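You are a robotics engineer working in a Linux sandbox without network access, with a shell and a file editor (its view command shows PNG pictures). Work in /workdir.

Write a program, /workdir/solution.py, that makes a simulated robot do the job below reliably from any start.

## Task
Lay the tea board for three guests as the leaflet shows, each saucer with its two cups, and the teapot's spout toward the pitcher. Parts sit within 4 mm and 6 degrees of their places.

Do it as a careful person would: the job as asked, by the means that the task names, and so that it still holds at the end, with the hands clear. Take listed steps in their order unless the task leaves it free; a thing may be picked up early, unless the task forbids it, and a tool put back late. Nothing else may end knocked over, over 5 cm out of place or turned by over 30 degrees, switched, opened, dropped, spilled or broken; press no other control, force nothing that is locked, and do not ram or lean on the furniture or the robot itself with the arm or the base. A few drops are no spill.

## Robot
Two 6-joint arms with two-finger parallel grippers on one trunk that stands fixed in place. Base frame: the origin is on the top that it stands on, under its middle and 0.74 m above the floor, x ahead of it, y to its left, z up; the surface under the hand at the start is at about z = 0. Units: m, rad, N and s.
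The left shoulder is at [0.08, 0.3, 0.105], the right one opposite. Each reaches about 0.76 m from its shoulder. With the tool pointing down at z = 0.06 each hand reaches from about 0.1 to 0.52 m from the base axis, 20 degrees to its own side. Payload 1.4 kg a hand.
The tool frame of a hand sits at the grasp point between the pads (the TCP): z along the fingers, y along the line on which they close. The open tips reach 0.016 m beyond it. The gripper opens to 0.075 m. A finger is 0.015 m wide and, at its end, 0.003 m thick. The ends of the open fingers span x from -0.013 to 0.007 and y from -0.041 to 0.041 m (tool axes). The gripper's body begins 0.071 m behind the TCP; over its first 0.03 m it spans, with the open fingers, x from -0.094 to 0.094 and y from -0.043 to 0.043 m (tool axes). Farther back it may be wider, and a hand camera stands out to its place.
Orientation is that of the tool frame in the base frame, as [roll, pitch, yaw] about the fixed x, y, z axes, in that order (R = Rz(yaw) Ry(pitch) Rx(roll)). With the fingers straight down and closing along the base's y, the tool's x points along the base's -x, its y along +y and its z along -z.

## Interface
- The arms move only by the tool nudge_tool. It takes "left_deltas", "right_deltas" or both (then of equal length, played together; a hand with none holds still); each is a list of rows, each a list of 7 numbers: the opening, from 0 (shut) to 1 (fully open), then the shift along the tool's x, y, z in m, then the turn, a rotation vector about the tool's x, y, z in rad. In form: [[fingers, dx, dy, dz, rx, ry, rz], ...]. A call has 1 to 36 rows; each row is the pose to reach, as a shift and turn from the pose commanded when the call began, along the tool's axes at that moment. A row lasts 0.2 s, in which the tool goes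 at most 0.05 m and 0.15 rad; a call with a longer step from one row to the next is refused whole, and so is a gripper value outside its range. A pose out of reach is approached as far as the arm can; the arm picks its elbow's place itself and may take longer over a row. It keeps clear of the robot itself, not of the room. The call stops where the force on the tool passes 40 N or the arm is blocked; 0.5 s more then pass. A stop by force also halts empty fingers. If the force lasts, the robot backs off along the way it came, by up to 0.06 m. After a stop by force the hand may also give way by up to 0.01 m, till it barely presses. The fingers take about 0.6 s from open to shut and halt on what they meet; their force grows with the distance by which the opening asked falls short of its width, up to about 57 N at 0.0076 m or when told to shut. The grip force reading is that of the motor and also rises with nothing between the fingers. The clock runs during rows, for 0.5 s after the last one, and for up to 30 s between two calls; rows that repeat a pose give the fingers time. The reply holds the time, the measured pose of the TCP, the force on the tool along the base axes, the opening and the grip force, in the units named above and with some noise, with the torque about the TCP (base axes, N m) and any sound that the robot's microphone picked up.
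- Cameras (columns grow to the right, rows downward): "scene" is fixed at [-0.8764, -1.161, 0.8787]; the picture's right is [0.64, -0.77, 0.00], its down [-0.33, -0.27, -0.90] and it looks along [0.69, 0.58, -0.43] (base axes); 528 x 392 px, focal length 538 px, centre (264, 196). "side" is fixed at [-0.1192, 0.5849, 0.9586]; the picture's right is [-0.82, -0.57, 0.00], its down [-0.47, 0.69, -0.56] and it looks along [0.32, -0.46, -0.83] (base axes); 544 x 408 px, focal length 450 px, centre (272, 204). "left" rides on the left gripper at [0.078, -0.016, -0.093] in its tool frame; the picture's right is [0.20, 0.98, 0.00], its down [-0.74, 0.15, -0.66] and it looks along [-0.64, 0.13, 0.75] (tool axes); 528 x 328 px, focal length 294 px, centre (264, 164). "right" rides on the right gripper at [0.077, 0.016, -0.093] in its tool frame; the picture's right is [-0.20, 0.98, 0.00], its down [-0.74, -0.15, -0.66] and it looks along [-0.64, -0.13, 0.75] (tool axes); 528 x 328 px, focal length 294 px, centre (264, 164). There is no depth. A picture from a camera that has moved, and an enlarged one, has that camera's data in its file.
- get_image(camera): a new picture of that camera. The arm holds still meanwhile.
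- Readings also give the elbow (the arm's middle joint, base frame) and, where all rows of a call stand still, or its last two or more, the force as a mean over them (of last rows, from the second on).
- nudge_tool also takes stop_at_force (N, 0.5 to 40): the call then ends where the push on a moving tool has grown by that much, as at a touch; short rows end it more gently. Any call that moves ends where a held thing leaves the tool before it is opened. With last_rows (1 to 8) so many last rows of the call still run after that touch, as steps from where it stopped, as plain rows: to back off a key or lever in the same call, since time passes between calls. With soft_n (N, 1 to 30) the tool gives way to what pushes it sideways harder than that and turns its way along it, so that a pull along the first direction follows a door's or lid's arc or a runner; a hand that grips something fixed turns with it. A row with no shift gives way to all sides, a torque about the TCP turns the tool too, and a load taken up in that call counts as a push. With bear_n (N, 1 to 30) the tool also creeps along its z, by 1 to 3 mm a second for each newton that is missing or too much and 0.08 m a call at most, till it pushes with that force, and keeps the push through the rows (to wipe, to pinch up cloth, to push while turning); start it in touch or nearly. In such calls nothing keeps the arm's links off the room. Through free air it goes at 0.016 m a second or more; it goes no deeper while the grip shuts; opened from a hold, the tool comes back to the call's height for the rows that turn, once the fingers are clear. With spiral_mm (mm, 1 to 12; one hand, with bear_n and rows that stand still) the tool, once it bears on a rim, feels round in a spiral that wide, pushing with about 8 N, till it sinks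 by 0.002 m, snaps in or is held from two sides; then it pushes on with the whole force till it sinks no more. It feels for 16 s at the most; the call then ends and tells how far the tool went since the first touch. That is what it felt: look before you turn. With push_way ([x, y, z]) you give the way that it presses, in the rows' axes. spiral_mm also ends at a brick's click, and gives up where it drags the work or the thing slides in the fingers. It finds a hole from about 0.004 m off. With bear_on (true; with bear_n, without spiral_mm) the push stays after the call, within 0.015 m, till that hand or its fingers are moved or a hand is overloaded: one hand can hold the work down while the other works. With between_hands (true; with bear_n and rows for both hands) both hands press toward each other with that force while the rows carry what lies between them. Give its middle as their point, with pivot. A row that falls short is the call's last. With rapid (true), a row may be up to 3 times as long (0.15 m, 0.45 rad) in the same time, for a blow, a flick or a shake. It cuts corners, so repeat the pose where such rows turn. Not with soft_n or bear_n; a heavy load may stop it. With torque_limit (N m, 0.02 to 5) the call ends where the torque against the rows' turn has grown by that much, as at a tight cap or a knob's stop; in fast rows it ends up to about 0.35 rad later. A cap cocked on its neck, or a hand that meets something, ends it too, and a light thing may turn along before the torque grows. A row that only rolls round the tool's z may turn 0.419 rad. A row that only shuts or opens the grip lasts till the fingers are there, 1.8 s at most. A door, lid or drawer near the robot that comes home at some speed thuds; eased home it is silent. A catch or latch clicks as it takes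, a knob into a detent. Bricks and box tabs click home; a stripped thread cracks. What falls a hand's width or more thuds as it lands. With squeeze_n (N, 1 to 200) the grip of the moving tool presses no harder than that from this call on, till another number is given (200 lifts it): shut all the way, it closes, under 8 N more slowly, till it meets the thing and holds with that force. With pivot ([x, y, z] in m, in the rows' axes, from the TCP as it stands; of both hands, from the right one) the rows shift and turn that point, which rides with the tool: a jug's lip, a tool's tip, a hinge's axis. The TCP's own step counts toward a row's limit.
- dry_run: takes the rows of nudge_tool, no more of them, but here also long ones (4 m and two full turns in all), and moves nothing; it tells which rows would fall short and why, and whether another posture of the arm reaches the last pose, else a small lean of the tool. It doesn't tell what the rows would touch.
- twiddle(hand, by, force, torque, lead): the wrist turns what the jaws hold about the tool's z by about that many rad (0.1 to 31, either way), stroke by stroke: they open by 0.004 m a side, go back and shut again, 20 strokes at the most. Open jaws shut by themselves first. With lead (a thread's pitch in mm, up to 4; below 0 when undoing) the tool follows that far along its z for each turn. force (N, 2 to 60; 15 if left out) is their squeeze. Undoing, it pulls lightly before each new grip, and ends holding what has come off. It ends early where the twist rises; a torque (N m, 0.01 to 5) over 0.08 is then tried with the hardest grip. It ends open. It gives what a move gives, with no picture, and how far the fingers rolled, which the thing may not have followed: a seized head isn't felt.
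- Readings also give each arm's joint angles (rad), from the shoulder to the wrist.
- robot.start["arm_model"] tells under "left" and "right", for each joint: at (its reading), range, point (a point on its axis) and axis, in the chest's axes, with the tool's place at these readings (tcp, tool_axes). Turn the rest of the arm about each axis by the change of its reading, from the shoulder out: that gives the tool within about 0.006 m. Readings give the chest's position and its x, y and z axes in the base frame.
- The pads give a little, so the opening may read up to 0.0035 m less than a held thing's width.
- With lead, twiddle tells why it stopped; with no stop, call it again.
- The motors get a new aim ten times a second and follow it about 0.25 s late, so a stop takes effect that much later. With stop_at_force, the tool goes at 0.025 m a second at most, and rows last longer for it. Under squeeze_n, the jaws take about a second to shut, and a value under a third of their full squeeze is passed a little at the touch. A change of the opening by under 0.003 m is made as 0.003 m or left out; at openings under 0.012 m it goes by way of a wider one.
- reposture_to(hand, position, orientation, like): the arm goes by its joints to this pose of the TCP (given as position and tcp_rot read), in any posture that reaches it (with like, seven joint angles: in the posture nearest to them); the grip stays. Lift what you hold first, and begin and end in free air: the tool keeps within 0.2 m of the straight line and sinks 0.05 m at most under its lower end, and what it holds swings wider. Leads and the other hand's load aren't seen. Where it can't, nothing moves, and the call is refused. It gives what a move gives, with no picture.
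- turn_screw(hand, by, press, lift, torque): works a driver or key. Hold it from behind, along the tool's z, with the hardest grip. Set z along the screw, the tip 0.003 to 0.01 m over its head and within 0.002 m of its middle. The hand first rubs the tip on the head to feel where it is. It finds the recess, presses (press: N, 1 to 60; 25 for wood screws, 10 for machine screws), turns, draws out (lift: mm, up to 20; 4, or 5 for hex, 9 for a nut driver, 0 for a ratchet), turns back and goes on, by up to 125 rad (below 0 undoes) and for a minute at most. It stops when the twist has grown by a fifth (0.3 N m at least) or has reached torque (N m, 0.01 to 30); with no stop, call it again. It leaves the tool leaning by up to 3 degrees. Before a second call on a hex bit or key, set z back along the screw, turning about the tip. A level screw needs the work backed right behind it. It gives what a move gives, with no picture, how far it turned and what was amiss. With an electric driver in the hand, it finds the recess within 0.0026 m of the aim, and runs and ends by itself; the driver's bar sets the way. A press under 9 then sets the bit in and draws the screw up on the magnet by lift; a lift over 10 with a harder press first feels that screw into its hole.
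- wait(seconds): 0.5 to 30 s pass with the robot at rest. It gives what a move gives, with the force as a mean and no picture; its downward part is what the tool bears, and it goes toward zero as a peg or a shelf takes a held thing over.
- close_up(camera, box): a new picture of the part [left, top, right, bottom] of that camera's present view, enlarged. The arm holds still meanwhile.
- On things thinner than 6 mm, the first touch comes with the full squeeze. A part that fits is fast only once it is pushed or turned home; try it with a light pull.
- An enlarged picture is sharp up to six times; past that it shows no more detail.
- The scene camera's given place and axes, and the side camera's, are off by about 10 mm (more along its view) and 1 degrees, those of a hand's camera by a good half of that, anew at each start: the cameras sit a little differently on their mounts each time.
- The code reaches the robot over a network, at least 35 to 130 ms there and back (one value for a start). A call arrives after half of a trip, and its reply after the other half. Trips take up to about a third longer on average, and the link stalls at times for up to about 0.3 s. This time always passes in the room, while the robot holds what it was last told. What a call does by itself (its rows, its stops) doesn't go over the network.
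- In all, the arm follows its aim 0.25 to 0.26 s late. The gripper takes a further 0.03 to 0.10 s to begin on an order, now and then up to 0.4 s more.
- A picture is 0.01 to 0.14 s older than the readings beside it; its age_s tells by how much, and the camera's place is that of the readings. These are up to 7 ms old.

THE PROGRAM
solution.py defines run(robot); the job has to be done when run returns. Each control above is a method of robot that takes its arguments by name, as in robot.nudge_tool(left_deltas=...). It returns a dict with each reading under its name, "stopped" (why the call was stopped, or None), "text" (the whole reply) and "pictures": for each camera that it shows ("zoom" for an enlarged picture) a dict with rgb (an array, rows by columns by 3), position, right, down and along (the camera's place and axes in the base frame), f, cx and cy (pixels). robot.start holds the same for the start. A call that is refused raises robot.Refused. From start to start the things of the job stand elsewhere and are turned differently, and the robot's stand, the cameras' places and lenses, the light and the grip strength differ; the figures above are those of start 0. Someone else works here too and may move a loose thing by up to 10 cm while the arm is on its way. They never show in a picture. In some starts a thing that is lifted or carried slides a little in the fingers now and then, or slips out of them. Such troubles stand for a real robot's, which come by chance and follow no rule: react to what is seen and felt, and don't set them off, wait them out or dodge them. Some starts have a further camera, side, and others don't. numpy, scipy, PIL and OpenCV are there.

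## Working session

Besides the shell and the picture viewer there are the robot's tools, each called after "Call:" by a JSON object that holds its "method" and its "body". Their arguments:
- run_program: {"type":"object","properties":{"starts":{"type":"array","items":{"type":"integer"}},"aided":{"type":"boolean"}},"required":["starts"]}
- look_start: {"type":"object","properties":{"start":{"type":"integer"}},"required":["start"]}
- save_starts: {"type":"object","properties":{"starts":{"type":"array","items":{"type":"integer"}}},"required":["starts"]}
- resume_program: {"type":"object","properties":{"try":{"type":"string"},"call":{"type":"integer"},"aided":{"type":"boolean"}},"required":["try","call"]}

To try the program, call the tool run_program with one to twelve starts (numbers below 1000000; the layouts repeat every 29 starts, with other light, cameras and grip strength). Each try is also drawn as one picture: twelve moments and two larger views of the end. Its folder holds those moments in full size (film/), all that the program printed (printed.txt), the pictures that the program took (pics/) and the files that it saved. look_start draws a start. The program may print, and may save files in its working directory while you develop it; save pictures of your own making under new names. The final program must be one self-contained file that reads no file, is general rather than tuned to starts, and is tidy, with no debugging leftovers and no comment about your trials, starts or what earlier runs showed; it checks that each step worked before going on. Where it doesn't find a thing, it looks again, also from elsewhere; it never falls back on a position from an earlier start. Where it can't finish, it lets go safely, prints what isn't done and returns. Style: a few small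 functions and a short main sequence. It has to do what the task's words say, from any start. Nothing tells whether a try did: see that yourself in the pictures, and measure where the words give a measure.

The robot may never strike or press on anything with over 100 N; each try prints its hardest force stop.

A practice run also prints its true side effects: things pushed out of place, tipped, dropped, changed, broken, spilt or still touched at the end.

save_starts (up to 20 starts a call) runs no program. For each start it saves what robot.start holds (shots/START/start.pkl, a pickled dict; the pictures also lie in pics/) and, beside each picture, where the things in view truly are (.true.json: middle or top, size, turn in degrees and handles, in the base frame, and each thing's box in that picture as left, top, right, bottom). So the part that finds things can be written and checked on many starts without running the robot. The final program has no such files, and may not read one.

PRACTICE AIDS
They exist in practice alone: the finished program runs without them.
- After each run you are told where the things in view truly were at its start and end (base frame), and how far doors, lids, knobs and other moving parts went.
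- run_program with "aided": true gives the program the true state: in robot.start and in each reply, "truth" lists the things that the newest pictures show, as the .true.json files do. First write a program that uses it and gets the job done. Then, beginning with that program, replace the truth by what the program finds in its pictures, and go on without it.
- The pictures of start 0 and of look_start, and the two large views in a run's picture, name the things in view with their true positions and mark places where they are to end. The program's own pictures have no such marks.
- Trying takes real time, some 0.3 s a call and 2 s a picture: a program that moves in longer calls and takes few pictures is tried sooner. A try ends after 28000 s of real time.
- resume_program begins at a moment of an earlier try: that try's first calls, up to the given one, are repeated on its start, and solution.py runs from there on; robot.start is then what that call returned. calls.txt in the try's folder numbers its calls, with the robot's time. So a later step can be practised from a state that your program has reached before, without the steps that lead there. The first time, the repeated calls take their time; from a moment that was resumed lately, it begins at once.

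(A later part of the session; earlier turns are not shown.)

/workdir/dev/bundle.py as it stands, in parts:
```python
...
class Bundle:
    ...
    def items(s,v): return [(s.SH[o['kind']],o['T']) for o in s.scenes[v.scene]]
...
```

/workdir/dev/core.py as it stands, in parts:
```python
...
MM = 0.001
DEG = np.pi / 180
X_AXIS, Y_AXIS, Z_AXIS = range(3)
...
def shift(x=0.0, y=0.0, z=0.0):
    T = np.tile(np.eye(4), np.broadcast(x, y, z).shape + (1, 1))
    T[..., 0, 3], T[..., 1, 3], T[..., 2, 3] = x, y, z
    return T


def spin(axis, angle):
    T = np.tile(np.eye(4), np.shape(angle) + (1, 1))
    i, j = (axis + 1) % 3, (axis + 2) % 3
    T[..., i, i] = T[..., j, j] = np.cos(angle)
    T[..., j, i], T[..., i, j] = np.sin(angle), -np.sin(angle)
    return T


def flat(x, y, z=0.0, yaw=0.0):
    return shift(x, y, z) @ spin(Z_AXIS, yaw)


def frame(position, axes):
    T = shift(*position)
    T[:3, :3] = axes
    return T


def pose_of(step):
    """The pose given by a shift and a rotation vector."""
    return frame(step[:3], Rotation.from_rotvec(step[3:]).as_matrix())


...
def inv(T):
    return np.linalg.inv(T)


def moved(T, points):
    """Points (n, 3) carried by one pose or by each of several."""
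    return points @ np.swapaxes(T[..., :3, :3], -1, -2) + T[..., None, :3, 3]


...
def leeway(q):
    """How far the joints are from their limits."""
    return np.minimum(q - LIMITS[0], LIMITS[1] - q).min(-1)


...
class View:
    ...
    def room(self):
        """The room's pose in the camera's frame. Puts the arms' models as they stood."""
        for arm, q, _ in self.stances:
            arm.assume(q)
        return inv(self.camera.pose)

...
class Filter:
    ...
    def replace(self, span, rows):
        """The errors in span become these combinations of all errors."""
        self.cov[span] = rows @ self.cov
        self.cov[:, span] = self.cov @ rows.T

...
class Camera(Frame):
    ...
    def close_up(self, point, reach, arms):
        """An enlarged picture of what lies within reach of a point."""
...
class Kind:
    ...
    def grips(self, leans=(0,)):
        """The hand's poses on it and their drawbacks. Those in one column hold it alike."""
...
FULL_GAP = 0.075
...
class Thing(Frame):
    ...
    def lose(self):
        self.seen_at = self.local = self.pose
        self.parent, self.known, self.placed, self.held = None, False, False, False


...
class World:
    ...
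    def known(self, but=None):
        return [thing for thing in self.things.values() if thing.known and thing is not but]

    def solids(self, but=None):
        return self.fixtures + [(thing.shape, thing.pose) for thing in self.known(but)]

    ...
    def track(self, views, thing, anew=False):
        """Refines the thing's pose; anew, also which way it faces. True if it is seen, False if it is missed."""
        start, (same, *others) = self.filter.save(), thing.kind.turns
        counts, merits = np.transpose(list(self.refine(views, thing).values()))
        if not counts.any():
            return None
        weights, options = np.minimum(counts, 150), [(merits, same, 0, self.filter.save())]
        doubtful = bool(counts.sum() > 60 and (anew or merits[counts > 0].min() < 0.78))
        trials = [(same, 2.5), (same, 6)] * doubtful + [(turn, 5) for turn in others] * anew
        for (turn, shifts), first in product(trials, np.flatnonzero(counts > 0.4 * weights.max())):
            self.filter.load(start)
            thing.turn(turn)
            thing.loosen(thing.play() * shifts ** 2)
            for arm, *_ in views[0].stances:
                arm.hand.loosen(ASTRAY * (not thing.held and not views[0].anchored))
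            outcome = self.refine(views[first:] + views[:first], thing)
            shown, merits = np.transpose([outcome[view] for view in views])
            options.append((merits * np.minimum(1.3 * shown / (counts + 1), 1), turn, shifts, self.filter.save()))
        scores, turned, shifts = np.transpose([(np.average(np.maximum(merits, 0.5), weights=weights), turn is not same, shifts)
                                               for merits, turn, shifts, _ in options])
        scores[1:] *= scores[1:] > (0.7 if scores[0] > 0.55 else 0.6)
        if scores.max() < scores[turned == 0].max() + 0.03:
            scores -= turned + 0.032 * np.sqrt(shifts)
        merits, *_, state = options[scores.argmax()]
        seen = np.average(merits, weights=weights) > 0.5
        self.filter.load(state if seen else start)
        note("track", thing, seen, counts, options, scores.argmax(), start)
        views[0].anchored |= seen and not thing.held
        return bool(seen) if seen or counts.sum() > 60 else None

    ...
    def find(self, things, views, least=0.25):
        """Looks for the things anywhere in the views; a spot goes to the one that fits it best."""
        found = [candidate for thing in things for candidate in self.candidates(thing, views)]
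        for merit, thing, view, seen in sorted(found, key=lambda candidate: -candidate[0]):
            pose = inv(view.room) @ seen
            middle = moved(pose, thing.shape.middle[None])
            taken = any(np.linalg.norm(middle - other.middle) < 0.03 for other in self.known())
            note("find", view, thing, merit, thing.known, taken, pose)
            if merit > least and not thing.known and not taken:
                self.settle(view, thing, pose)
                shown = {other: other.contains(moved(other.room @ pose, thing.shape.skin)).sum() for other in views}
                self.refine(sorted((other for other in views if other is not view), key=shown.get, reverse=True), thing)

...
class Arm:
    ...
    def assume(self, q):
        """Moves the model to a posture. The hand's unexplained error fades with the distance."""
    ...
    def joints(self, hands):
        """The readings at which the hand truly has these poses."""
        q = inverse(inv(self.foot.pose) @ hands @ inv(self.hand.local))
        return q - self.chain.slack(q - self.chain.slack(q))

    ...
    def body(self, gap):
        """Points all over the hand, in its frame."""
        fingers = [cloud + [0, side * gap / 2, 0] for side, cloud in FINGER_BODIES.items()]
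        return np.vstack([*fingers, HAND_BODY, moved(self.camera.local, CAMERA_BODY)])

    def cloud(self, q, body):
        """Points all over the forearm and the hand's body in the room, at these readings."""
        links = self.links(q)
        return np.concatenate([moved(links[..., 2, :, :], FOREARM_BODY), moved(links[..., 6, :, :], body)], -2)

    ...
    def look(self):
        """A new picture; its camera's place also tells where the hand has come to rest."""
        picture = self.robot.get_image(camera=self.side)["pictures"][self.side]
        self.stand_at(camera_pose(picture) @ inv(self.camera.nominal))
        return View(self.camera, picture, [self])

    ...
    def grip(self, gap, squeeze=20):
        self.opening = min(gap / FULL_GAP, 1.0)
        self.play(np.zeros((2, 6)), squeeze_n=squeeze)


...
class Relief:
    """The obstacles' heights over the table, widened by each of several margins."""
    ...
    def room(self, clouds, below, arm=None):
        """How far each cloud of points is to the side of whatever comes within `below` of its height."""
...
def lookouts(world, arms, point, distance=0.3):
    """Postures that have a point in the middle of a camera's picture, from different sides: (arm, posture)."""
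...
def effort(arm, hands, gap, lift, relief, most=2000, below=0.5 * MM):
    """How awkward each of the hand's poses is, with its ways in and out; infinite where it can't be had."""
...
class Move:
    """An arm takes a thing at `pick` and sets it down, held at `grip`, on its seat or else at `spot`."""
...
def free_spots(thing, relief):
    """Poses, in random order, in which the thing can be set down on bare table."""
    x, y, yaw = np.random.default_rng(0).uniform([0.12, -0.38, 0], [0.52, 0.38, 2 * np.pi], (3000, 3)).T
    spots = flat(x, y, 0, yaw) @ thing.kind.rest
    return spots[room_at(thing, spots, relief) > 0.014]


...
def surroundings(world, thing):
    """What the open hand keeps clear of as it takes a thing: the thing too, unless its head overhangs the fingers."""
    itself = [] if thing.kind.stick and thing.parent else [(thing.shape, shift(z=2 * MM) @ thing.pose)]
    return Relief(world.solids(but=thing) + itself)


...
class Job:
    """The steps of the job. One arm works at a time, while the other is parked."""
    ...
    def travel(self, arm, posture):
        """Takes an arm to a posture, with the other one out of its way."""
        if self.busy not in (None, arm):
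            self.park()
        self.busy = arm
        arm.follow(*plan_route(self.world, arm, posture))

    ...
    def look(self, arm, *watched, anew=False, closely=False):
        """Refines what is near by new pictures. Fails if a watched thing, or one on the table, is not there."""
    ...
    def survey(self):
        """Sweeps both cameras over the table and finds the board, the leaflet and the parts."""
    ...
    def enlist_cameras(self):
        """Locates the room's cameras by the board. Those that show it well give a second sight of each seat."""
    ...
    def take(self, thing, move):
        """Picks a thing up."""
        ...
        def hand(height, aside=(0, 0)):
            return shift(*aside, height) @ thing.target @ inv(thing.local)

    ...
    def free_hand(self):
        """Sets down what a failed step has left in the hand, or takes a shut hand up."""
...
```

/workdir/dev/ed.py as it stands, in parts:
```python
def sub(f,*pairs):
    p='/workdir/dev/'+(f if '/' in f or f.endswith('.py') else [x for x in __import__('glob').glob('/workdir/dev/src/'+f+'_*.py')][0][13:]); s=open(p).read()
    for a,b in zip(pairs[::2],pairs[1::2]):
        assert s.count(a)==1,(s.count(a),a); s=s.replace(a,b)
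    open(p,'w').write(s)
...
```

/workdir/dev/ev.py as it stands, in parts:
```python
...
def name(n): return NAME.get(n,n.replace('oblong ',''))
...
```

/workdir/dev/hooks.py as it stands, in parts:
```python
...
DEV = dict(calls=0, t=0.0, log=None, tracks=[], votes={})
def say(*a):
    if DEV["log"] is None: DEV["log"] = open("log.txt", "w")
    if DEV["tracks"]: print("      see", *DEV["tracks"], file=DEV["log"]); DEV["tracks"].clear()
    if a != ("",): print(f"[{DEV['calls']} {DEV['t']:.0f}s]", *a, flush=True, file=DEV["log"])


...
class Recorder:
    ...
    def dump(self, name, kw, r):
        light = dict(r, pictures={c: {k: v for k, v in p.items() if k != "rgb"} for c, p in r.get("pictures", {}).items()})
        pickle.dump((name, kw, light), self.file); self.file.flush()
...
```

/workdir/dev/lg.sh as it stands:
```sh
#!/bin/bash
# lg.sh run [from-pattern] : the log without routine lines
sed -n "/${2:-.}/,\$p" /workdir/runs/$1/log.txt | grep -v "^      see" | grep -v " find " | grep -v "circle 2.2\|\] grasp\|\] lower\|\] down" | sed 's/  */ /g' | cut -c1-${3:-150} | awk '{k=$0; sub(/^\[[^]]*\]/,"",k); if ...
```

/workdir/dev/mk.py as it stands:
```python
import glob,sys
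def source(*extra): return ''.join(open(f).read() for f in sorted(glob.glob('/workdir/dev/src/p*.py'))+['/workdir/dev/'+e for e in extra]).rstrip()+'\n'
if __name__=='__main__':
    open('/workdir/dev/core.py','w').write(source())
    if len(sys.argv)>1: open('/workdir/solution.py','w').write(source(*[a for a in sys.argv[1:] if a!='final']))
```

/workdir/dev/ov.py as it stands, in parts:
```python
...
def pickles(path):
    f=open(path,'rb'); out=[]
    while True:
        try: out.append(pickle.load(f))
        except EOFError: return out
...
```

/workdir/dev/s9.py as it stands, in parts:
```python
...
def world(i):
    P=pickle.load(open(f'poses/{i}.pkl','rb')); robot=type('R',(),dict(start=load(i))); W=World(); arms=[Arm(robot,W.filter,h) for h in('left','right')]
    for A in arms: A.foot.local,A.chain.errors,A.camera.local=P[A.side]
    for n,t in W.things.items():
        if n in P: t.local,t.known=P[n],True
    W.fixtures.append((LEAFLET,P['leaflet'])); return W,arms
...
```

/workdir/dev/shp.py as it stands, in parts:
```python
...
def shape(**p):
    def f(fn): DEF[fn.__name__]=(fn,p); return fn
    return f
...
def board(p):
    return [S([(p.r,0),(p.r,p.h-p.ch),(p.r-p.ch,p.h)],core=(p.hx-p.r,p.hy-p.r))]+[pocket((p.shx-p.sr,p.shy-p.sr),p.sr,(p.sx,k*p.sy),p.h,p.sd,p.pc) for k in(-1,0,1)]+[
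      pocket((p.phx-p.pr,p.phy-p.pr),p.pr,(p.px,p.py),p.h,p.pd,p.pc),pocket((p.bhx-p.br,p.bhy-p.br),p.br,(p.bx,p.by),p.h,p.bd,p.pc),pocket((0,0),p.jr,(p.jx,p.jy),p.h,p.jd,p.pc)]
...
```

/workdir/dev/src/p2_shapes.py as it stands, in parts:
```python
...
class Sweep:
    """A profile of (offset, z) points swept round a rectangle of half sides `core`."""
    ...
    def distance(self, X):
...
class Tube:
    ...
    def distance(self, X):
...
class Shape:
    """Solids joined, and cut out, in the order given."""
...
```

```bash
cd /workdir/dev; cat ev.py; cat s1.py; cat ed.py; cp -r src src_ctx8
```

```text
"""ev.py run [last call] [-v] [-nofixed]: replays the run's looks with the present code; errors of held thing against support"""
import sys,time,os,pickle,numpy as np; from replay import *; from mk import source; from ov import pickles
os.makedirs('/tmp/ev',exist_ok=True); run='/workdir/runs/'+sys.argv[1]; os.chdir('/tmp/ev'); path=f'/tmp/ev/sol{os.getpid()}.py'; open(path,'w').write(source('hooks.py')); m=module(path); globals().update({k:v for k,v in vars(m).items() if k not in('run','__name__')})
NAME={'drip pan':'pan','bamboo grate':'grate','clay teapot':'teapot','teapot infuser':'infuser','clay lid':'lid','sharing pitcher':'pitcher','copper strainer':'strainer','tool block':'block','bamboo scoop':'scoop','pot brush':'brush'}
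def name(n): return NAME.get(n,n.replace('oblong ',''))
last=int(sys.argv[2]) if len(sys.argv)>2 and sys.argv[2].isdigit() else 9999
m.DEV['log']=sys.stdout if '-v' in sys.argv else open(f'/tmp/ev/{sys.argv[1]}.log','w'); m.event=lambda *a:0; m.dump_look=lambda *a:0
stub=Stub(run); job=Job(stub); job.survey(); job.enlist_cameras(); T=job.world.things; arms={a.side:a for a in job.arms}; R=stub.R; t0=time.process_time()
def goto(c):
    for k in range(stub.k+1,c+1):
        for a in job.arms:
            if a.side+'_deltas' in R[k][1]: a.read(R[k][2])
    stub.k=c; m.DEV['calls']=c
END={name(t['name']):t for r in R for t in r[2].get('truth',[])}; rows=[]
def main():
  for c,what,*a in pickles(run+'/events.pkl'):
    if c>last: break
    goto(c)
    if what=='look':
        arm=arms[a[0]]; w=[T[n] for n in a[1]]
        for p in job.parts: p.placed=p.name in a[3]
        if not w[0].known: print('unknown',w[0].name); continue
        if '-nofixed' in sys.argv: a[2]['closely']=False
        try: job.look(arm,*w,**a[2])
        except Failed as e: print(c,'FAILED',e)
        m.say(''); tr={name(t['name']):t for t in R[c+1][2].get('truth',[])}; t=w[0]
        if t.held and len(w)>1 and t.name in tr and np.linalg.norm(np.array(END[t.name]['centre'][:2])-t.target[:2,3])<0.02:
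            mid=t.shape.middle[None]; est=(moved(t.pose,mid)-moved(t.target,mid))[0]; true=np.array(tr[t.name]['centre'])-END[t.name]['centre']
            tilt=np.degrees(np.arccos(t.pose[2,2])); rows.append((t.name,c,(est-true)*1e3,tilt-tr[t.name]['tilt']))
    elif what=='hold': t=T[a[0]]; hand=job.world.filter.members[a[1]]; arm=next(x for x in job.arms if x.hand is hand); arm.assume(arm.q); t.hold(hand,a[2],a[3]); arm.load=t
    elif what=='release':
        t=T[a[0]]; arm=next(x for x in job.arms if x.load is t); arm.load=None; arm.assume(arm.q); t.release(t.support if a[1] else None)
    elif what=='lose':
        T[a[0]].lose()
        for x in job.arms: x.load=None
    elif what=='search' and not T[a[0]].known:
        L=next((l for l in pickles(run+'/looks.pkl') if l['call']>c and a[0] in l['poses']),None)
        if L: T[a[0]].rest_at(L['poses'][a[0]],GUESSED/2); T[a[0]].known=True
if '-p' in sys.argv:
    import cProfile,pstats; cProfile.run('main()','/tmp/ev/prof'); pstats.Stats('/tmp/ev/prof').sort_stats('cumtime').print_stats(22)
else: main()
for n in dict.fromkeys(r[0] for r in rows): print(f'{n:18}',*[f"{r[1]}{r[2]}{r[3]:.0f}" for r in rows if r[0]==n][:4])
E=np.array([r[2] for r in rows]); print('rms',np.sqrt((E**2).mean(0)).round(2).tolist(),'max',np.abs(E).max(0),'cpu',round(time.process_time()-t0))
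import sys,time,pickle,core; from core import *; from data import scan; from mont import load,mont,Image
np.set_printoptions(precision=1,suppress=True,linewidth=190)
NOTES=[]; core.note=lambda *a: NOTES.append(a)
NAME={'drip pan':'pan','bamboo grate':'grate','clay teapot':'teapot','teapot infuser':'infuser','clay lid':'lid','sharing pitcher':'pitcher','copper strainer':'strainer','tool block':'block','bamboo scoop':'scoop','pot brush':'brush'}
def name(n): return NAME.get(n,n.replace('oblong ',''))
def setup(i):
    L,truth=scan(i); st=load(i); robot=type('R',(),dict(start=st)); W=World(); arms={h:Arm(robot,W.filter,h) for h in('left','right')}; V=[]
    for A in arms.values(): W.check_fingers(A)
    cams=[Camera(W.filter,robot,n,np.r_[0.008,0.008,0.02,[0.8*DEG]*3]) for n in('scene','side')]; first=[View(c,c.first,arms.values()) for c in cams]
    for tag,h,rd,gap,pic in L[:20]:
        A=arms[h]; A.stand_at(camera_pose(pic)@inv(A.camera.nominal)); A.gap=gap; V.append(View(A.camera,pic,[A]))
    for A in arms.values(): A.camera.table_hue=table_hue([v for v in V if v.camera is A.camera])
    return W,arms,first,V,truth
def errors(W,truth):
    P=[];Q=[];out={}
    for t in truth:
        th=W.things[name(t['name'])]
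        if th.known: P.append(moved(th.pose,th.shape.middle[None])[0][:2]); Q.append(t['centre'][:2]); out[th.name]=(th,t)
    P,Q=np.array(P),np.array(Q); k=np.linalg.norm(P-Q,axis=1)<0.03; a,b=P[k]-P[k].mean(0),Q[k]-Q[k].mean(0)
    ang=np.arctan2(np.sum(a[:,0]*b[:,1]-a[:,1]*b[:,0]),np.sum(a*b)); R=spin(2,ang)[:2,:2]; E=np.linalg.norm((P-P[k].mean(0))@R.T+Q[k].mean(0)-Q,axis=1)*1e3
    bad=[]
    for e,(th,t) in zip(E,out.values()):
        y=(heading(th.pose@inv(th.kind.rest))+ang)/DEG-t['yaw']+(90 if th.kind.stick else 0)+(90 if th.name=='block' else 0); per=180 if th.kind.ways==2 else 360; y=(y+per/2)%per-per/2
        if th.kind.ways==0 or th.name=='pitcher': y=0
        if e>4.5 or abs(y)>4: bad.append(f'{th.name}:{e:.0f}mm,{y:.0f}deg')
    return np.median(E).round(1),bad,[n for n,t in W.things.items() if not t.known]
def study(W,V):
    W.find([W.things['board']],V)
    W.find_leaflet(V)
    for least in (0.55,0.25): W.find([t for t in W.things.values() if not t.known],V,least)
if __name__=='__main__':
    for i in map(int,sys.argv[1:]):
        t0=time.time(); NOTES.clear(); W,arms,first,V,truth=setup(i); study(W,V); out=[]
        for v in first:
            c,m=W.refine([v],W.things['board'])[v]; more=[W.refine([v],t)[v] for t in W.known()]; cc,mm=np.transpose(more)
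            out.append(f"{v.camera.name} {c} {m:.2f} all {np.average(mm,weights=cc):.2f} {step_of(inv(v.camera.nominal)@v.camera.local)/spread(MM,DEG)}")
        print(i,round(time.time()-t0),'s',*errors(W,truth),*out,flush=True)
def sub(f,*pairs):
    p='/workdir/dev/'+(f if '/' in f or f.endswith('.py') else [x for x in __import__('glob').glob('/workdir/dev/src/'+f+'_*.py')][0][13:]); s=open(p).read()
    for a,b in zip(pairs[::2],pairs[1::2]):
        assert s.count(a)==1,(s.count(a),a); s=s.replace(a,b)
    open(p,'w').write(s)
def between(f,a,b,new):
    p=__import__('glob').glob('/workdir/dev/src/'+f+'_*.py')[0]; s=open(p).read(); i=s.index(a); j=s.index(b,i) if b else len(s); open(p,'w').write(s[:i]+new+s[j:])
```

```bash
cd /workdir/dev; ./lg.sh 028_start3 | grep -v "^ *see" | cut -c1-170 | head -150
```

```text
[44 58s] CAMERAS ('scene', array([ 0.7, -7.8, -5.5, -0.2, -0.5, 0. ])) ('side', array([-8.2, 0.7, 1.1, -0.3, 0.4, -0.2]))
[44 58s] PLAN pan 1.1 left tilt -20 -20 at [ 98.1 136.9 0. ] 
[71 115s] PLACED pan [ 0.1 0.6 -0.3 0.1 -0.2 -0.2]
[71 115s] PLAN grate 2.5 right tilt 10 10 at [ 523. -183. 0.] ('spot', array([169.7, 129.7]))
[74 126s] TROUBLE grate the grate is not where it was
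[74 126s] PLAN grate 1.8 left tilt 45 45 at [ 498. -137.3 0.1] 
[78 141s] TROUBLE grate the grate is not where it was
[78 141s] PLAN grate 1.8 left tilt 25 25 at [471.8 -89.9 -0. ] 
[104 171s] PLACED grate [ 0.3 -0.8 0.1 -0.1 0.2 0.1]
[104 171s] PLAN teapot 1.8 left tilt -20 -20 at [373. 11.3 -0.1] 
[133 215s] PLACED teapot [1. 0.4 0.1 0. 0.4 0. ]
[133 215s] PLAN infuser 1.3 left tilt 40 40 at [ 359.1 -201.3 0.1] 
[167 255s] PLACED infuser [-0.3 0.1 -0. 0. -0. -0.2]
[167 255s] PLAN lid 1.1 left tilt -30 -30 at [237.4 -63.3 -0. ] 
[196 292s] PLACED lid [ 0.3 0.5 -0.1 -0.1 -0.1 0. ]
[196 292s] PLAN pitcher 1.2 left tilt 30 30 at [530.4 49.7 -0. ] 
[223 328s] PLACED pitcher [ 0.2 0.6 -0.5 -0. -0. -0.3]
[223 328s] PLAN strainer 1.2 left tilt 40 40 at [564. -61.2 -0.1] 
[254 362s] PLACED strainer [-0.1 -1. 0.1 -0.1 0.1 -0.4]
[254 362s] PLAN block 4.6 left tilt -10 -10 at [154.5 259.7 0. ] ('spot', array([169.7, 129.7]))
[268 382s] ASIDE block 
[268 382s] PLAN block 0.9 left tilt 25 25 at [169.5 128.9 0. ] 
[294 417s] PLACED block [-0. 0.2 -0.4 -0.1 0.1 0.5]
[294 417s] PLAN scoop 2.8 left tilt -20 70 at [496.7 351.1 5.5] 
[321 447s] PLACED scoop [-0. -0.5 0.1 -0.1 -0. 0.7]
[321 447s] PLAN brush 2.9 left tilt 0 0 at [496.5 286.8 5.5] ('spot', array([140.8, 91.3]))
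[335 473s] ASIDE brush 
[335 473s] PLAN brush 1.8 left tilt -30 60 at [140.6 91. 6. ] 
[360 500s] blocked [-1.9 1.3 1. 1.6 4.6 -1.3] F [ 2.1 -0.3 2.1] gap 11.5
[380 518s] PLACED brush [-0.2 -0. 0.2 0. 0.1 -1.9]
[380 518s] PLAN green saucer 1.1 left tilt 5 5 at [334.5 595.7 0. ] 
[409 556s] PLACED green saucer [-0.4 0.7 0.3 -0.1 0. -0. ]
[409 556s] PLAN white saucer 1.8 left tilt 5 5 at [436.7 545.1 0.3] 
[438 603s] PLACED white saucer [ 0.7 0.5 0.4 -0.1 0.1 -0.1]
[438 603s] PLAN blue saucer 1.1 left tilt -15 -15 at [289.2 751. -0.1] 
[473 666s] PLACED blue saucer [ 0.3 0.6 0.3 -0.2 -0.1 -0.5]
[473 666s] PLAN green aroma cup 0.8 left tilt 15 15 at [193.8 503.1 -0. ] 
[499 698s] PLACED green aroma cup [ 0.4 0.5 0.1 -0.1 0.2 -0.6]
[499 698s] PLAN white aroma cup 0.9 left tilt 30 30 at [500. 634. 0.1] 
[527 726s] PLACED white aroma cup [-0.4 0.7 0.2 -0.2 0.1 -0.2]
[527 726s] PLAN blue aroma cup 0.8 left tilt 10 10 at [188.2 618.3 0. ] 
[554 758s] PLACED blue aroma cup [-0.4 0.5 0.2 -0.1 0.2 -0.5]
[554 758s] PLAN green tasting cup 1.9 left tilt 45 45 at [466.4 792. -0.1] 
[584 794s] PLACED green tasting cup [ 0.5 -0.2 0.1 -0.1 -0.1 -0.1]
[584 794s] PLAN white tasting cup 1.1 left tilt -15 -15 at [156. 406.4 0.1] 
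[615 834s] PLACED white tasting cup [ 0.6 0.9 0.1 -0. 0.1 0.1]
[615 834s] PLAN blue tasting cup 1.5 left tilt 45 45 at [528.2 717.4 -0.1] 
[642 873s] PLACED blue tasting cup [-0.3 0.4 0.2 -0.1 -0.2 -0.5]
[646 884s] INSPECT pan:.+ grate:++ teapot:++ infuser:.. lid:.+ pitcher:++ strainer:++ block:.. scoop:.. brush:.. gs:.. ws:++ bs:++ gac:.. wac:.+ bac:+
[647 889s] END real 1949 cpu 228
```

```bash
cd /workdir/dev; export OMP_NUM_THREADS=1 OPENBLAS_NUM_THREADS=1; python - <<'E'
from ed import *
sub('p6','''        trials = [(same, 2.5), (same, 6)] * doubtful + [(turn, 5) for turn in others] * anew
        for (turn, shifts), first in product(trials, np.flatnonzero(counts > 0.4 * weights.max())):
''','''        telling = np.flatnonzero(counts > 0.4 * weights.max())
        leaders = {telling[0], telling[merits[telling].argmin()]}
        trials = [*product([same], (2.5, 6), leaders)] * doubtful + [(turn, 5, telling[0]) for turn in others] * anew
        for turn, shifts, first in trials:
''')
E
python mk.py; (timeout 560 python ev.py 028_start3 -p > o1.txt 2>&1 &) ; python s1.py 2 ; cat v2.py; sleep 150; cat o1.txt | cut -c1-170
```

```text
2 27 s 0.5 ['infuser:602mm,0deg'] [] scene 298 0.90 all 0.89 [ 5.2 -0.4 21.2 -1.5  1.   0.1] side 408 0.87 all 0.89 [-2.  -6.1  8.7  0.1  1.   0.5]
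from s1 import *
i=int(sys.argv[1]); W,arms,first,V,truth=setup(i); plain=World.measure; on=[0]; R=World.refine
def measure(s,v,t):
    f=plain(s,v,t)
    if on[0] and f and (t.name in sys.argv[2:]): print(f'    {t.name} v{V.index(v)} n{f.count} h{f.hits:.2f} s{f.surprise:.0f} d{f.doubt:.1f}',f.step/spread(MM,DEG))
    return f
def refine(*a): on[0]=1; out=R(*a); on[0]=0; return out
World.measure=measure; World.refine=refine
def note(tag,*a):
    if tag=='find' and a[1].name in sys.argv[2:] and a[2]>0.25: print(a[1].name,V.index(a[0]),f'{a[2]:.2f}',a[3],a[4],a[5][:3,3]*1e3)
core.note=note; study(W,V); print(errors(W,truth)); print([(t['name'],t['centre']) for t in truth if name(t['name']) in sys.argv[2:]],[W.things[n].middle*1e3 for n in sys.argv[2:]])
73 FAILED the grate is not where it was
77 FAILED the grate is not where it was
Fri Dec 25 00:37:41 2026    /tmp/ev/prof

         56276546 function calls (54538801 primitive calls) in 120.648 seconds

   Ordered by: cumulative time
   List reduced from 511 to 22 due to restriction <22>

   ncalls  tottime  percall  cumtime  percall filename:lineno(function)
        1    0.000    0.000  120.649  120.649 {built-in method builtins.exec}
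        1    0.000    0.000  120.649  120.649 <string>:1(<module>)
        1    0.006    0.006  120.649  120.649 /workdir/dev/ev.py:15(main)
  170/168    0.001    0.000  120.434    0.717 /tmp/ev/sol7671.py:1940(call)
      126    0.001    0.000  120.420    0.956 /tmp/ev/sol7671.py:1956(dumped_look)
      126    0.038    0.000  120.419    0.956 /tmp/ev/sol7671.py:1606(look)
      754    0.072    0.000  117.893    0.156 /tmp/ev/sol7671.py:1026(track)
     1465    0.045    0.000  117.256    0.080 /tmp/ev/sol7671.py:1015(refine)
     3759    0.104    0.000  110.780    0.029 /tmp/ev/sol7671.py:1005(measure)
     3560    0.791    0.000  107.065    0.030 /tmp/ev/sol7671.py:577(fit_edges)
     6035    1.791    0.000   54.576    0.009 /tmp/ev/sol7671.py:488(edges)
   212883    8.130    0.000   39.677    0.000 /tmp/ev/sol7671.py:251(hides)
     2473   11.183    0.005   33.916    0.014 /tmp/ev/sol7671.py:520(search)
   126208    0.783    0.000   21.482    0.000 /tmp/ev/sol7671.py:224(distance)
    16670    5.246    0.000   11.984    0.001 /tmp/ev/sol7671.py:549(match)
  1446696   11.052    0.000   11.052    0.000 {method 'reduce' of 'numpy.ufunc' objects}
     2473    1.992    0.001   10.157    0.004 /tmp/ev/sol7671.py:538(_edge_maps)
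   569808    0.207    0.000    9.025    0.000 {method 'clip' of 'numpy.ndarray' objects}
   158495    7.015    0.000    8.819    0.000 /tmp/ev/sol7671.py:152(distance)


pan                52[ 0.1  0.1 -0.8]0 56[ 0.3  0.7 -0.3]0 63[-0.2  0.7 -1.2]0
grate              86[ 0.8 -0.6 -0.2]-0 90[ 0.1 -0.5  0. ]0 96[-0.  -1.1  0.4]0
teapot             115[ 1.4 -2.2  0.7]-0 119[ 1.  -1.2  0.9]0 125[ 0.8 -2.5  0.4]-1
infuser            143[-0.2 -0.9 -0.5]-0 147[ 0.8 -1.5  0.1]-1 159[ 0.1 -0.8 -0. ]0
lid                176[ 1.4 -1.1 -0.2]-0 180[ 1.3 -1.5  0.3]0 188[ 0.9 -0.7 -0. ]0
pitcher            205[ 0.3 -0.1 -0.3]-0 209[-0.5 -0.1 -0.7]0 215[-0.5 -0.2 -0.6]0
strainer           233[ 1.7 -0.9  0.4]0 237[ 1.9 -1.1  0.8]0 246[ 1.5 -0.6 -0. ]0
block              276[ 1.1 -0.5 -0.5]0 280[ 1.1  0.4 -0.7]0 286[ 0.9  0.1 -0.5]-0
scoop              302[ 1.4 -0.5 -0.1]-1 306[0.6 0.1 0.2]1 313[ 0.3 -0.  -0.2]1
brush              343[-0.3 -0.2  0.2]-0 347[-0.8 -0.  -0.6]0 357[-0.6 -0.1 -0.3]-0 362[-0.2 -0.8 -0.5]0
green saucer       389[1.3 1.6 2.2]-1 393[1.  1.2 2. ]-1 401[0.7 1.5 1.5]-0
white saucer       418[ 0.8 -0.6  0.7]-1 422[ 1.  -0.7  1. ]-1 430[ 0.6 -0.8  0.7]0
green aroma cup    481[0.9 0.1 1. ]-0 485[ 1.5 -0.1  1.1]0 491[ 1.3 -0.9  0.6]0
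white aroma cup    507[1.1 0.5 0.4]-0 511[1.6 0.8 0.5]-0 519[1.  0.5 1. ]0
green tasting cup  564[-0.3 -0.4  0.6]2 568[-0.3 -1.1  0.5]-1 576[-0.3 -0.1  0.5]-0
white tasting cup  593[ 0.7 -0.8  0. ]0 597[ 0.9 -0.5  0.4]-1 607[ 1.1 -0.8  0.5]-1
rms [0.93, 0.89, 0.72] max [1.9 2.5 2.2] cpu 121
```

```bash
cd /workdir/dev; export OMP_NUM_THREADS=1 OPENBLAS_NUM_THREADS=1; python v2.py 2 infuser "white tasting cup" "white aroma cup"; cat mont.py | head -30; cat data.py
```

```text
white tasting cup 7 0.89 False False [324.3 483.5   2.2]
    white tasting cup v0 n99 h0.98 s1 d3.3 [ 0.8 -0.6  1.3  0.6 -0.1 -0. ]
    white tasting cup v1 n83 h0.98 s0 d2.1 [-0.2 -0.1  2.3  0.4 -0.3 -0. ]
white tasting cup 0 0.89 True True [324.8 483.4   0.4]
white aroma cup 6 0.66 False False [282.2 386.2   7.9]
    white aroma cup v1 n72 h0.89 s2 d2.8 [ 0.1  3.   6.3  0.7 -0.6 -0. ]
    white aroma cup v7 n73 h0.87 s4 d2.6 [ 0.5  3.   5.9  1.2 -1.2 -0. ]
    white aroma cup v0 n55 h0.79 s0 d3.0 [-0.8  1.2  2.5 -0.1  0.1 -0. ]
white aroma cup 1 0.60 True True [279.7 390.    0.9]
infuser 0 0.54 False True [321.5 487.4 -13.5]
infuser 14 0.54 False False [  60.  -263.3   -0.2]
    infuser v13 n60 h0.32 s1 d3.9 [-0.4 -1.4 -2.3 -0.  -0.   0. ]
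    infuser v12 n36 h0.14 s0 d4.1 [-0.6 -0.7  0.4  0.1 -0.1  0. ]
infuser 16 0.54 True False [ 662.2 -208.3   -2.1]
(np.float64(0.4), ['infuser:602mm,0deg'], [])
[('teapot infuser', [0.669, -0.2, 0.024]), ('white tasting cup', [0.322, 0.487, 0.015]), ('white aroma cup', [0.279, 0.392, 0.025])] [array([  59.5, -262.8,   24. ]), array([324.4, 483.7,  14.8]), array([280. , 389.5,  25. ])]
import pickle, numpy as np, cv2, sys
from PIL import Image
def load(i): return pickle.load(open(f'/workdir/shots/{i}/start.pkl','rb'))
def mont(ims, cols, w=None):
    h=max(i.shape[0] for i in ims); w=max(i.shape[1] for i in ims)
    rows=(len(ims)+cols-1)//cols
    M=np.zeros((rows*h,cols*w,3),np.uint8)
    for k,i in enumerate(ims):
        r,c=divmod(k,cols); M[r*h:r*h+i.shape[0],c*w:c*w+i.shape[1]]=i
    return M
if __name__=='__main__':
    for i in range(29):
        s=load(i)
        print(i,{c:(p['rgb'].shape[:2],p['f'],list(np.round(p['position'],2))) for c,p in s['pictures'].items()}, s['left_position'], s['right_position'])
    for k in range(0,29,9):
        Image.fromarray(mont([load(i)['pictures']['scene']['rgb'] for i in range(k,min(29,k+9))],3)).save(f'/workdir/dev/scene{k}.png')
import glob,pickle
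def scan(i): return pickle.load(open(sorted(glob.glob(f'/workdir/runs/01[1-4]_start{i}/log.pkl'))[-1],'rb'))
```

```bash
cd /workdir/dev; cat tr.py; ./lg.sh 028_start7 "PLAN infuser" 200 | head -12; python - <<'E'
from ov import pickles
from core import *
np.set_printoptions(precision=1,suppress=True,linewidth=200)
R=list(pickles('/workdir/runs/028_start7/rec.pkl'))
for c in range(136,143):
    n,kw,r=R[c]
    for s in ('left','right'):
        if s+'_deltas' in kw:
            print(c,s,len(kw[s+'_deltas']),np.array(r[s+'_position'])*1e3,np.array(r[s+'_tcp_rot'])/DEG,r[s+'_finger_gap'],r['stopped'],r['time'])
            if r['stopped']:
                print(r['text']); p=R[c-1][2]; T=frame(p[s+'_position'],Rotation.from_euler('xyz',p[s+'_tcp_rot']).as_matrix())
                for row in kw[s+'_deltas'][:9]:
                    P=T@pose_of(np.array(row[1:])); print(P[:3,3]*1e3, np.degrees(np.arccos((P[:3,:3]@T[:3,:3].T)[2,2])).round(1))
    print([ (t['centre'],t['tilt']) for t in r.get('truth',[]) if 'infuser' in t['name']])
E
```

```text
"""tr.py run first last word...: calls with the truth of things"""
from replay import *
np.set_printoptions(precision=1,suppress=True,linewidth=200)
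R=records('/workdir/runs/'+sys.argv[1])
for k in range(int(sys.argv[2]),int(sys.argv[3])+1):
    n,kw,r=R[k]; T=[t for t in r.get('truth',[]) if any(w in t['name'] for w in sys.argv[4:])]; s=''
    for h in('left','right'):
        if h+'_deltas' in kw: s=f"{len(kw[h+'_deltas'])} {np.array(kw[h+'_deltas'][-1])*[1,1e3,1e3,1e3,57,57,57]} p{np.array(r[h+'_position'])*1e3} F{np.array(r[h+'_ft_force'])} g{r[h+'_finger_gap']*1e3:.1f}"
    print(k,s or n,*[f"{t['name'].split()[-1]}{[round(c*1e3) for c in t['centre']]} y{t['yaw']:.0f} t{t['tilt']} z{[round(c*1e3) for c in t['foot_top_z']]}" for t in T] if n=='get_image' else '')
[129 179s] PLAN infuser 0.8 right tilt 20 20 at [ 289.7 -699.6 -0. ] 
[138 196s] STOP stopped in row 5 (right hand): the held thing left the tool; the commanded pose is now the measured one | ["right joints allow a turn about the tool's z of: [2.269, -1.92]"]
[138 196s] TROUBLE infuser it slipped out of the fingers
[192 326s] TROUBLE infuser the infuser is not to be seen
[245 456s] TROUBLE infuser the infuser is not to be seen
[670 1502s] Traceback (most recent call last):
 File "solution.py", line 1974, in run
 try: plain_run(Recorder(robot))
 ~~~~~~~~~^^^^^^^^^^^^^^^^^
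 File "solution.py", line 1850, in run
 job.lay(part)
 ~~~~~~~^^^^^^
136 right 2 [ 290.7 -692.8   54.9] [179.1  18.7 130.9] 0.0507 None 193.0
[([0.286, -0.698, 0.024], 0)]
137 right 2 [ 291.2 -693.7   68. ] [179.1  18.7 130.9] 0.0507 None 194.0
[([0.286, -0.699, 0.037], 0)]
138 right 21 [ 274.7 -657.2  139.8] [179.1  18.8 131.1] 0.033 stopped in row 5 (right hand): the held thing left the tool; the commanded pose is now the measured one 196.4
time: 196.4
left_position: [-0.0113, 0.6175, 0.2578]
left_tcp_rot: [2.922, -0.689, 3.056]
left_ft_force: [0.0, 0.4, 0.0]
left_torque: [-0.02, -0.03, -0.02]
left_finger_gap: 0.0
left_gripper_force: 42.1
left_joint angles: [-1.344, -0.003, 0.0, 1.578, 1.398, 2.272, -1.569]
left_elbow: [0.064, 0.3188, 0.3691]
right_position: [0.2747, -0.6572, 0.1398]
right_tcp_rot: [3.126, 0.328, 2.288]
right_ft_force: [0.3, -0.1, 0.5]
right_torque: [-0.02, 0.01, 0.02]
right_finger_gap: 0.033
right_gripper_force: 0.0
right_joint angles: [-1.042, 0.443, 0.0, 1.216, 1.162, 1.494, -0.178]
right_elbow: [0.1271, -0.4149, 0.344]
right joints allow a turn about the tool's z of: [2.269, -1.92]
chest position: [-0.0, 0.0001, 0.105]
chest axes: [[1.0, 0.0, 0.0], [0.0, 1.0, 0.0], [0.0, 0.0, 1.0]]
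stopped in row 5 (right hand): the held thing left the tool; the commanded pose is now the measured one
[ 288.5 -688.6   80.6] 0.0
[ 282.6 -677.5  105. ] 0.0
[ 275.9 -665.1  128.7] 0.0
[ 272.3 -658.5  140.1] 0.0
[ 288.2 -646.3  142.2] 0.0
[ 316.9 -620.7  146.2] 0.1
[ 342.8 -592.8  150.1] 0.2
[ 365.8 -562.9  153.9] 0.3
[ 386.3 -530.1  157.9] 0.3
[([0.316, -0.629, 0.024], 83)]
139 right 4 [ 257.4 -638.7  192.6] [179.3  18.8 131. ] 0.0081 None 197.9
[([0.316, -0.629, 0.024], 83)]
140 right 2 [ 257.5 -638.6  192.8] [179.3  18.8 131. ] 0.075 None 199.7
[([0.316, -0.629, 0.024], 83)]
141 right 16 [ 224.9 -701.6  169.7] [ 179.9  -19.7 -123.9] 0.075 None 203.6
[([0.316, -0.629, 0.024], 83)]
[([0.316, -0.629, 0.024], 83)]
```

```bash
cd /workdir/dev; cat mk.py replay.py ov.py; python - <<'E'
from ov import pickles
R=list(pickles('/workdir/runs/028_start7/rec.pkl'))
print([t for t in R[142][2]['truth'] if 'infuser' in t['name']], len(R[142][2]['truth']), len(R[0][2]['truth']))
E
```

```text
import glob,sys
def source(*extra): return ''.join(open(f).read() for f in sorted(glob.glob('/workdir/dev/src/p*.py'))+['/workdir/dev/'+e for e in extra]).rstrip()+'\n'
if __name__=='__main__':
    open('/workdir/dev/core.py','w').write(source())
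    if len(sys.argv)>1: open('/workdir/solution.py','w').write(source(*[a for a in sys.argv[1:] if a!='final']))
"""Replays a run with its own solution.py (or with core.py + hooks if 'new'), dumping the looks."""
import sys,os,pickle,importlib.util,numpy as np
from PIL import Image
class Done(BaseException): pass
def records(run):
    f=open(f'{run}/rec.pkl','rb'); out=[]
    while True:
        try: out.append(pickle.load(f))
        except EOFError: return out
import functools,glob
@functools.cache
def files(run):
    F=sorted((f for f in glob.glob(f'{run}/pics/*.png') if '/000_' not in f),key=lambda f:int(os.path.basename(f).split('_')[0]))
    return dict(zip([k for k,r in enumerate(records(run)) if r[0] in('get_image','close_up')],F))
def with_pics(run,k,r):
    for c,p in r.get('pictures',{}).items(): p['rgb']=np.array(Image.open(files(run)[k] if k else f'{run}/pics/000_{c}.png'))[...,:3]
    return r
class Stub:
    Refused=Done
    def __init__(s,run,last=None): s.run,s.R,s.k=run,records(run)[:last],0; s.start=with_pics(run,0,s.R[0][2])
    def __getattr__(s,name):
        def call(**kw):
            s.k+=1
            if s.k>=len(s.R) or s.R[s.k][0]!=name: print('replay ends at',s.k,name); raise Done
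            r=s.R[s.k][2]; return with_pics(s.run,s.k,dict(r,pictures={c:dict(p) for c,p in r.get('pictures',{}).items()}))
        return call
def module(path):
    spec=importlib.util.spec_from_file_location('sol',path); m=importlib.util.module_from_spec(spec); sys.modules['sol']=m; spec.loader.exec_module(m); return m
if __name__=='__main__':
    run=os.path.abspath(sys.argv[1]); m=module(run+'/solution.py'); stub=Stub(run); f=open(run+'/looks.pkl','wb'); look=m.Job.look
    def dumped(job,arm,*a,**k):
        out=look(job,arm,*a,**k); pickle.dump(dict(call=stub.k,side=arm.side,q=arm.q,gap=arm.gap,mount=arm.camera.local,camera=arm.camera.pose,hue=arm.table_hue,load=arm.load and arm.load.name,poses={t.name:t.pose for t in job.world.known()},seen={t.name:v for t,v in out[1].items()}),f); return out
    m.Job.look=dumped; m.note=lambda *a:None
    try: m.plain_run(stub)
    except Done: pass
"""ov.py run call[r][:thing]... : overlays from looks.pkl, enlarged round a thing"""
import sys,pickle,types; from core import *; from mont import mont,Image; from replay import records,files
def pickles(path):
    f=open(path,'rb'); out=[]
    while True:
        try: out.append(pickle.load(f))
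        except EOFError: return out
def looks(run): return {c:l for l in pickles(f'{run}/looks.pkl') for c in range(l['call'],l['last']+1)}
def scene(run,c,l,R):
    W=World(); p=dict(next(iter(R[c][2]['pictures'].values())),rgb=np.array(Image.open(files(run)[c]))[...,:3]); name=R[c][1]['camera']; W.fixtures.append((LEAFLET,l['leaflet']))
    N=types.SimpleNamespace; arms=[N(q=0,gap=g,assume=lambda q:0,screens=lambda gap,L=L,H=H:Arm.screens(N(hand=N(pose=H),foot=N(pose=np.eye(4)),chain=N(links=L)),gap)) for s,(L,H,g) in l['links'].items() if s==name or name in('scene','side')]
    for n,T in l['poses'].items(): W.things[n].local,W.things[n].known=T,True
    return W,View(N(pose=l['cameras'][name]),p,arms)
def draw(W,v,focus=None,size=640,marks=True):
    back=v.room; c,s=np.zeros(2),size/v.size[0]; h=int(size*v.size[1]/v.size[0])
    if focus:
        t=W.things[focus]; u=v.pixels(moved(back@t.pose,t.shape.skin)); w=np.ptp(u,axis=0).max()*1.25+20; s=size/w; c=(u.min(0)+u.max(0))/2-w/2; h=size
    g=(v.rgb/max(np.percentile(v.rgb,99),60)).clip(0,1)**0.6*255
    im=cv2.warpAffine(g.astype('u1'),np.array([[s,0,-c[0]*s],[0,s,-c[1]*s]]),(size,h),flags=cv2.INTER_CUBIC)
    for t in W.known() if marks else []:
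        T=back@t.pose
        if not v.contains(moved(T,t.shape.skin)).any(): continue
        for u in (v.pixels(moved(T,v.edges(t.shape,T,W.screens(v,t))[0]))-c)*s: cv2.circle(im,(int(u[0]*16),int(u[1]*16)),14,(255,255,0) if t.name==focus else (0,255,255),-1,cv2.LINE_AA,4)
    return im
if __name__=='__main__':
    run='/workdir/runs/'+sys.argv[1]; L=looks(run); R=records(run); ims=[]; size=640 if len(sys.argv)<7 else 500
    for a in sys.argv[2:]:
        c,_,f=a.partition(':'); raw=c.endswith('r'); c=min(L,key=lambda k:abs(k-int(c.rstrip('r')))); im=draw(*scene(run,c,L[c],R),f.replace('_',' ') or None,size,marks=not raw); cv2.putText(im,str(c),(5,20),0,.7,(255,0,255),2); ims.append(im)
    h=max(i.shape[0] for i in ims); ims=[np.pad(i,((0,h-i.shape[0]),(0,0),(0,0))) for i in ims]
    Image.fromarray(mont(ims,2 if len(ims)<5 else 3)).save('a.png')
[{'name': 'teapot infuser', 'centre': [0.316, -0.629, 0.024], 'size': [0.052, 0.052, 0.048], 'yaw': -5.0, 'tilt': 83, 'foot_top_z': [-0.009, 0.058]}] 16 16
```

```bash
cd /workdir/dev; cat >> hooks.py <<'E'


def dump_state(job):
    F = job.world.filter; index = {id(m): k for k, m in enumerate(F.members)}
    keep = ("local", "errors", "q", "links", "known", "placed", "held", "fallen", "seen_at", "table_hue")
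    return dict(cov=F.cov.copy(), cameras=[c.name for c in job.cameras], leaflet=job.world.fixtures[3][1], arms=[(a.reading, a.gap, a.opening) for a in job.arms], busy=job.busy and job.busy.side,
                members=[dict({k: v for k, v in vars(m).items() if k in keep}, parent=index.get(id(m.parent))) for m in F.members])
E
cat > probe_drop.py <<'E'

NAME = {'drip pan':'pan','bamboo grate':'grate','clay teapot':'teapot','teapot infuser':'infuser','clay lid':'lid','sharing pitcher':'pitcher','copper strainer':'strainer','tool block':'block','bamboo scoop':'scoop','pot brush':'brush'}
def plain_run(robot):
    job = Job(robot); job.survey(); job.enlist_cameras(); W = job.world; rng = np.random.default_rng(int(abs(robot.start["left_position"][0]) * 1e5)); out = open("drops.pkl", "wb")
    parts = [p for p in job.parts if p.known and not p.name.startswith("blue")]
    for thing in parts:
        try:
            kind = thing.kind; around = surroundings(W, thing); picks, draw = kind.grips(); best = (np.inf,)
            for arm in job.arms:
                c = effort(arm, thing.pose @ picks, kind.open_gap, thing.way_up, around) + draw; k = np.unravel_index(c.argmin(), c.shape)
                best = min(best, (c[k], arm, picks[k]), key=lambda o: o[0])
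            if best[0] == np.inf: say("skip", thing.name); continue
            _, arm, pick = best; job.take(thing, Move(0, arm, pick, pick, pick)); relief = Relief(W.solids(but=thing)); over = rng.random() < 0.35; spots = free_spots(thing, relief); want = rng.uniform(45, 100) * DEG
            for k in range(4000):
                at = moved(job.board.pose, np.array([[rng.uniform(-.07, .07), rng.uniform(-.15, .15), .025]]))[0] if over and k < 2000 else spots[rng.integers(len(spots)), :3, 3] * [1, 1, 0]
                a = rng.uniform(0, 2 * np.pi); pose = flat(*at, rng.uniform(0, 2 * np.pi)) @ spin(X_AXIS, want * (1 - k % 2000 / 4000)) @ spin(Z_AXIS, a) @ kind.rest
                pose = shift(z=at[2] + 0.05 - moved(pose, thing.shape.skin)[:, 2].min()) @ pose; hand = pose @ inv(thing.local); q = arm.joints(hand)
                if leeway(q) > 0.15 and hand[2, 2] < -0.3 and arm.sign * q[0] > -0.8 and relief.room(arm.cloud(q, arm.body(FULL_GAP)), 0.02, arm) > 0.014: break
            else: say("no drop pose"); job.free_hand(); continue
            job.travel(arm, q); arm.assume(arm.q); thing.lose(); arm.load = None; arm.grip(FULL_GAP); robot.wait(seconds=1.5)
            state = dump_state(job); truth = lambda r: next((t for t in r["truth"] if NAME.get(t["name"], t["name"].replace("oblong ", "")) == thing.name), None)
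            t = truth(robot.get_image(camera="scene")) or dict(centre=at); say("DROPPED", thing.name, "over" if over else "", at * 1e3, t); shots = []
            W.fixtures.append((Shape(Sweep([(thing.shape.radius / MM, 0), (thing.shape.radius / MM, t["centre"][2] / MM * 2 + 10)])), shift(*t["centre"][:2])))
            for a, posture in lookouts(W, job.arms, np.array([*t["centre"][:2], 0]))[:3]:
                job.travel(a, posture); a.look(); shots.append((DEV["calls"], a.side))
            for c in job.cameras: c.close_up(np.array(t["centre"]), 0.12, job.arms); shots.append((DEV["calls"], c.name))
            pickle.dump(dict(name=thing.name, state=state, shots=shots, truth=t, arms=[(a.reading, a.gap) for a in job.arms]), out); out.flush()
        except Failed as e:
            say("TROUBLE", thing.name, e)
            with suppress(Failed): job.free_hand()
E
python - <<'E'
from ed import *
sub('p6','''            taken = any(np.linalg.norm(middle - other.middle) < 0.03 for other in self.known())
''','''            taken = any(np.linalg.norm(middle - other.middle) < 0.03 for other in self.known())
            taken |= any(shape.distance(moved(inv(place), middle)) < 0.01 for shape, place in self.fixtures)
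''')
E
python mk.py hooks.py probe_drop.py
```

```text
(no output)
```

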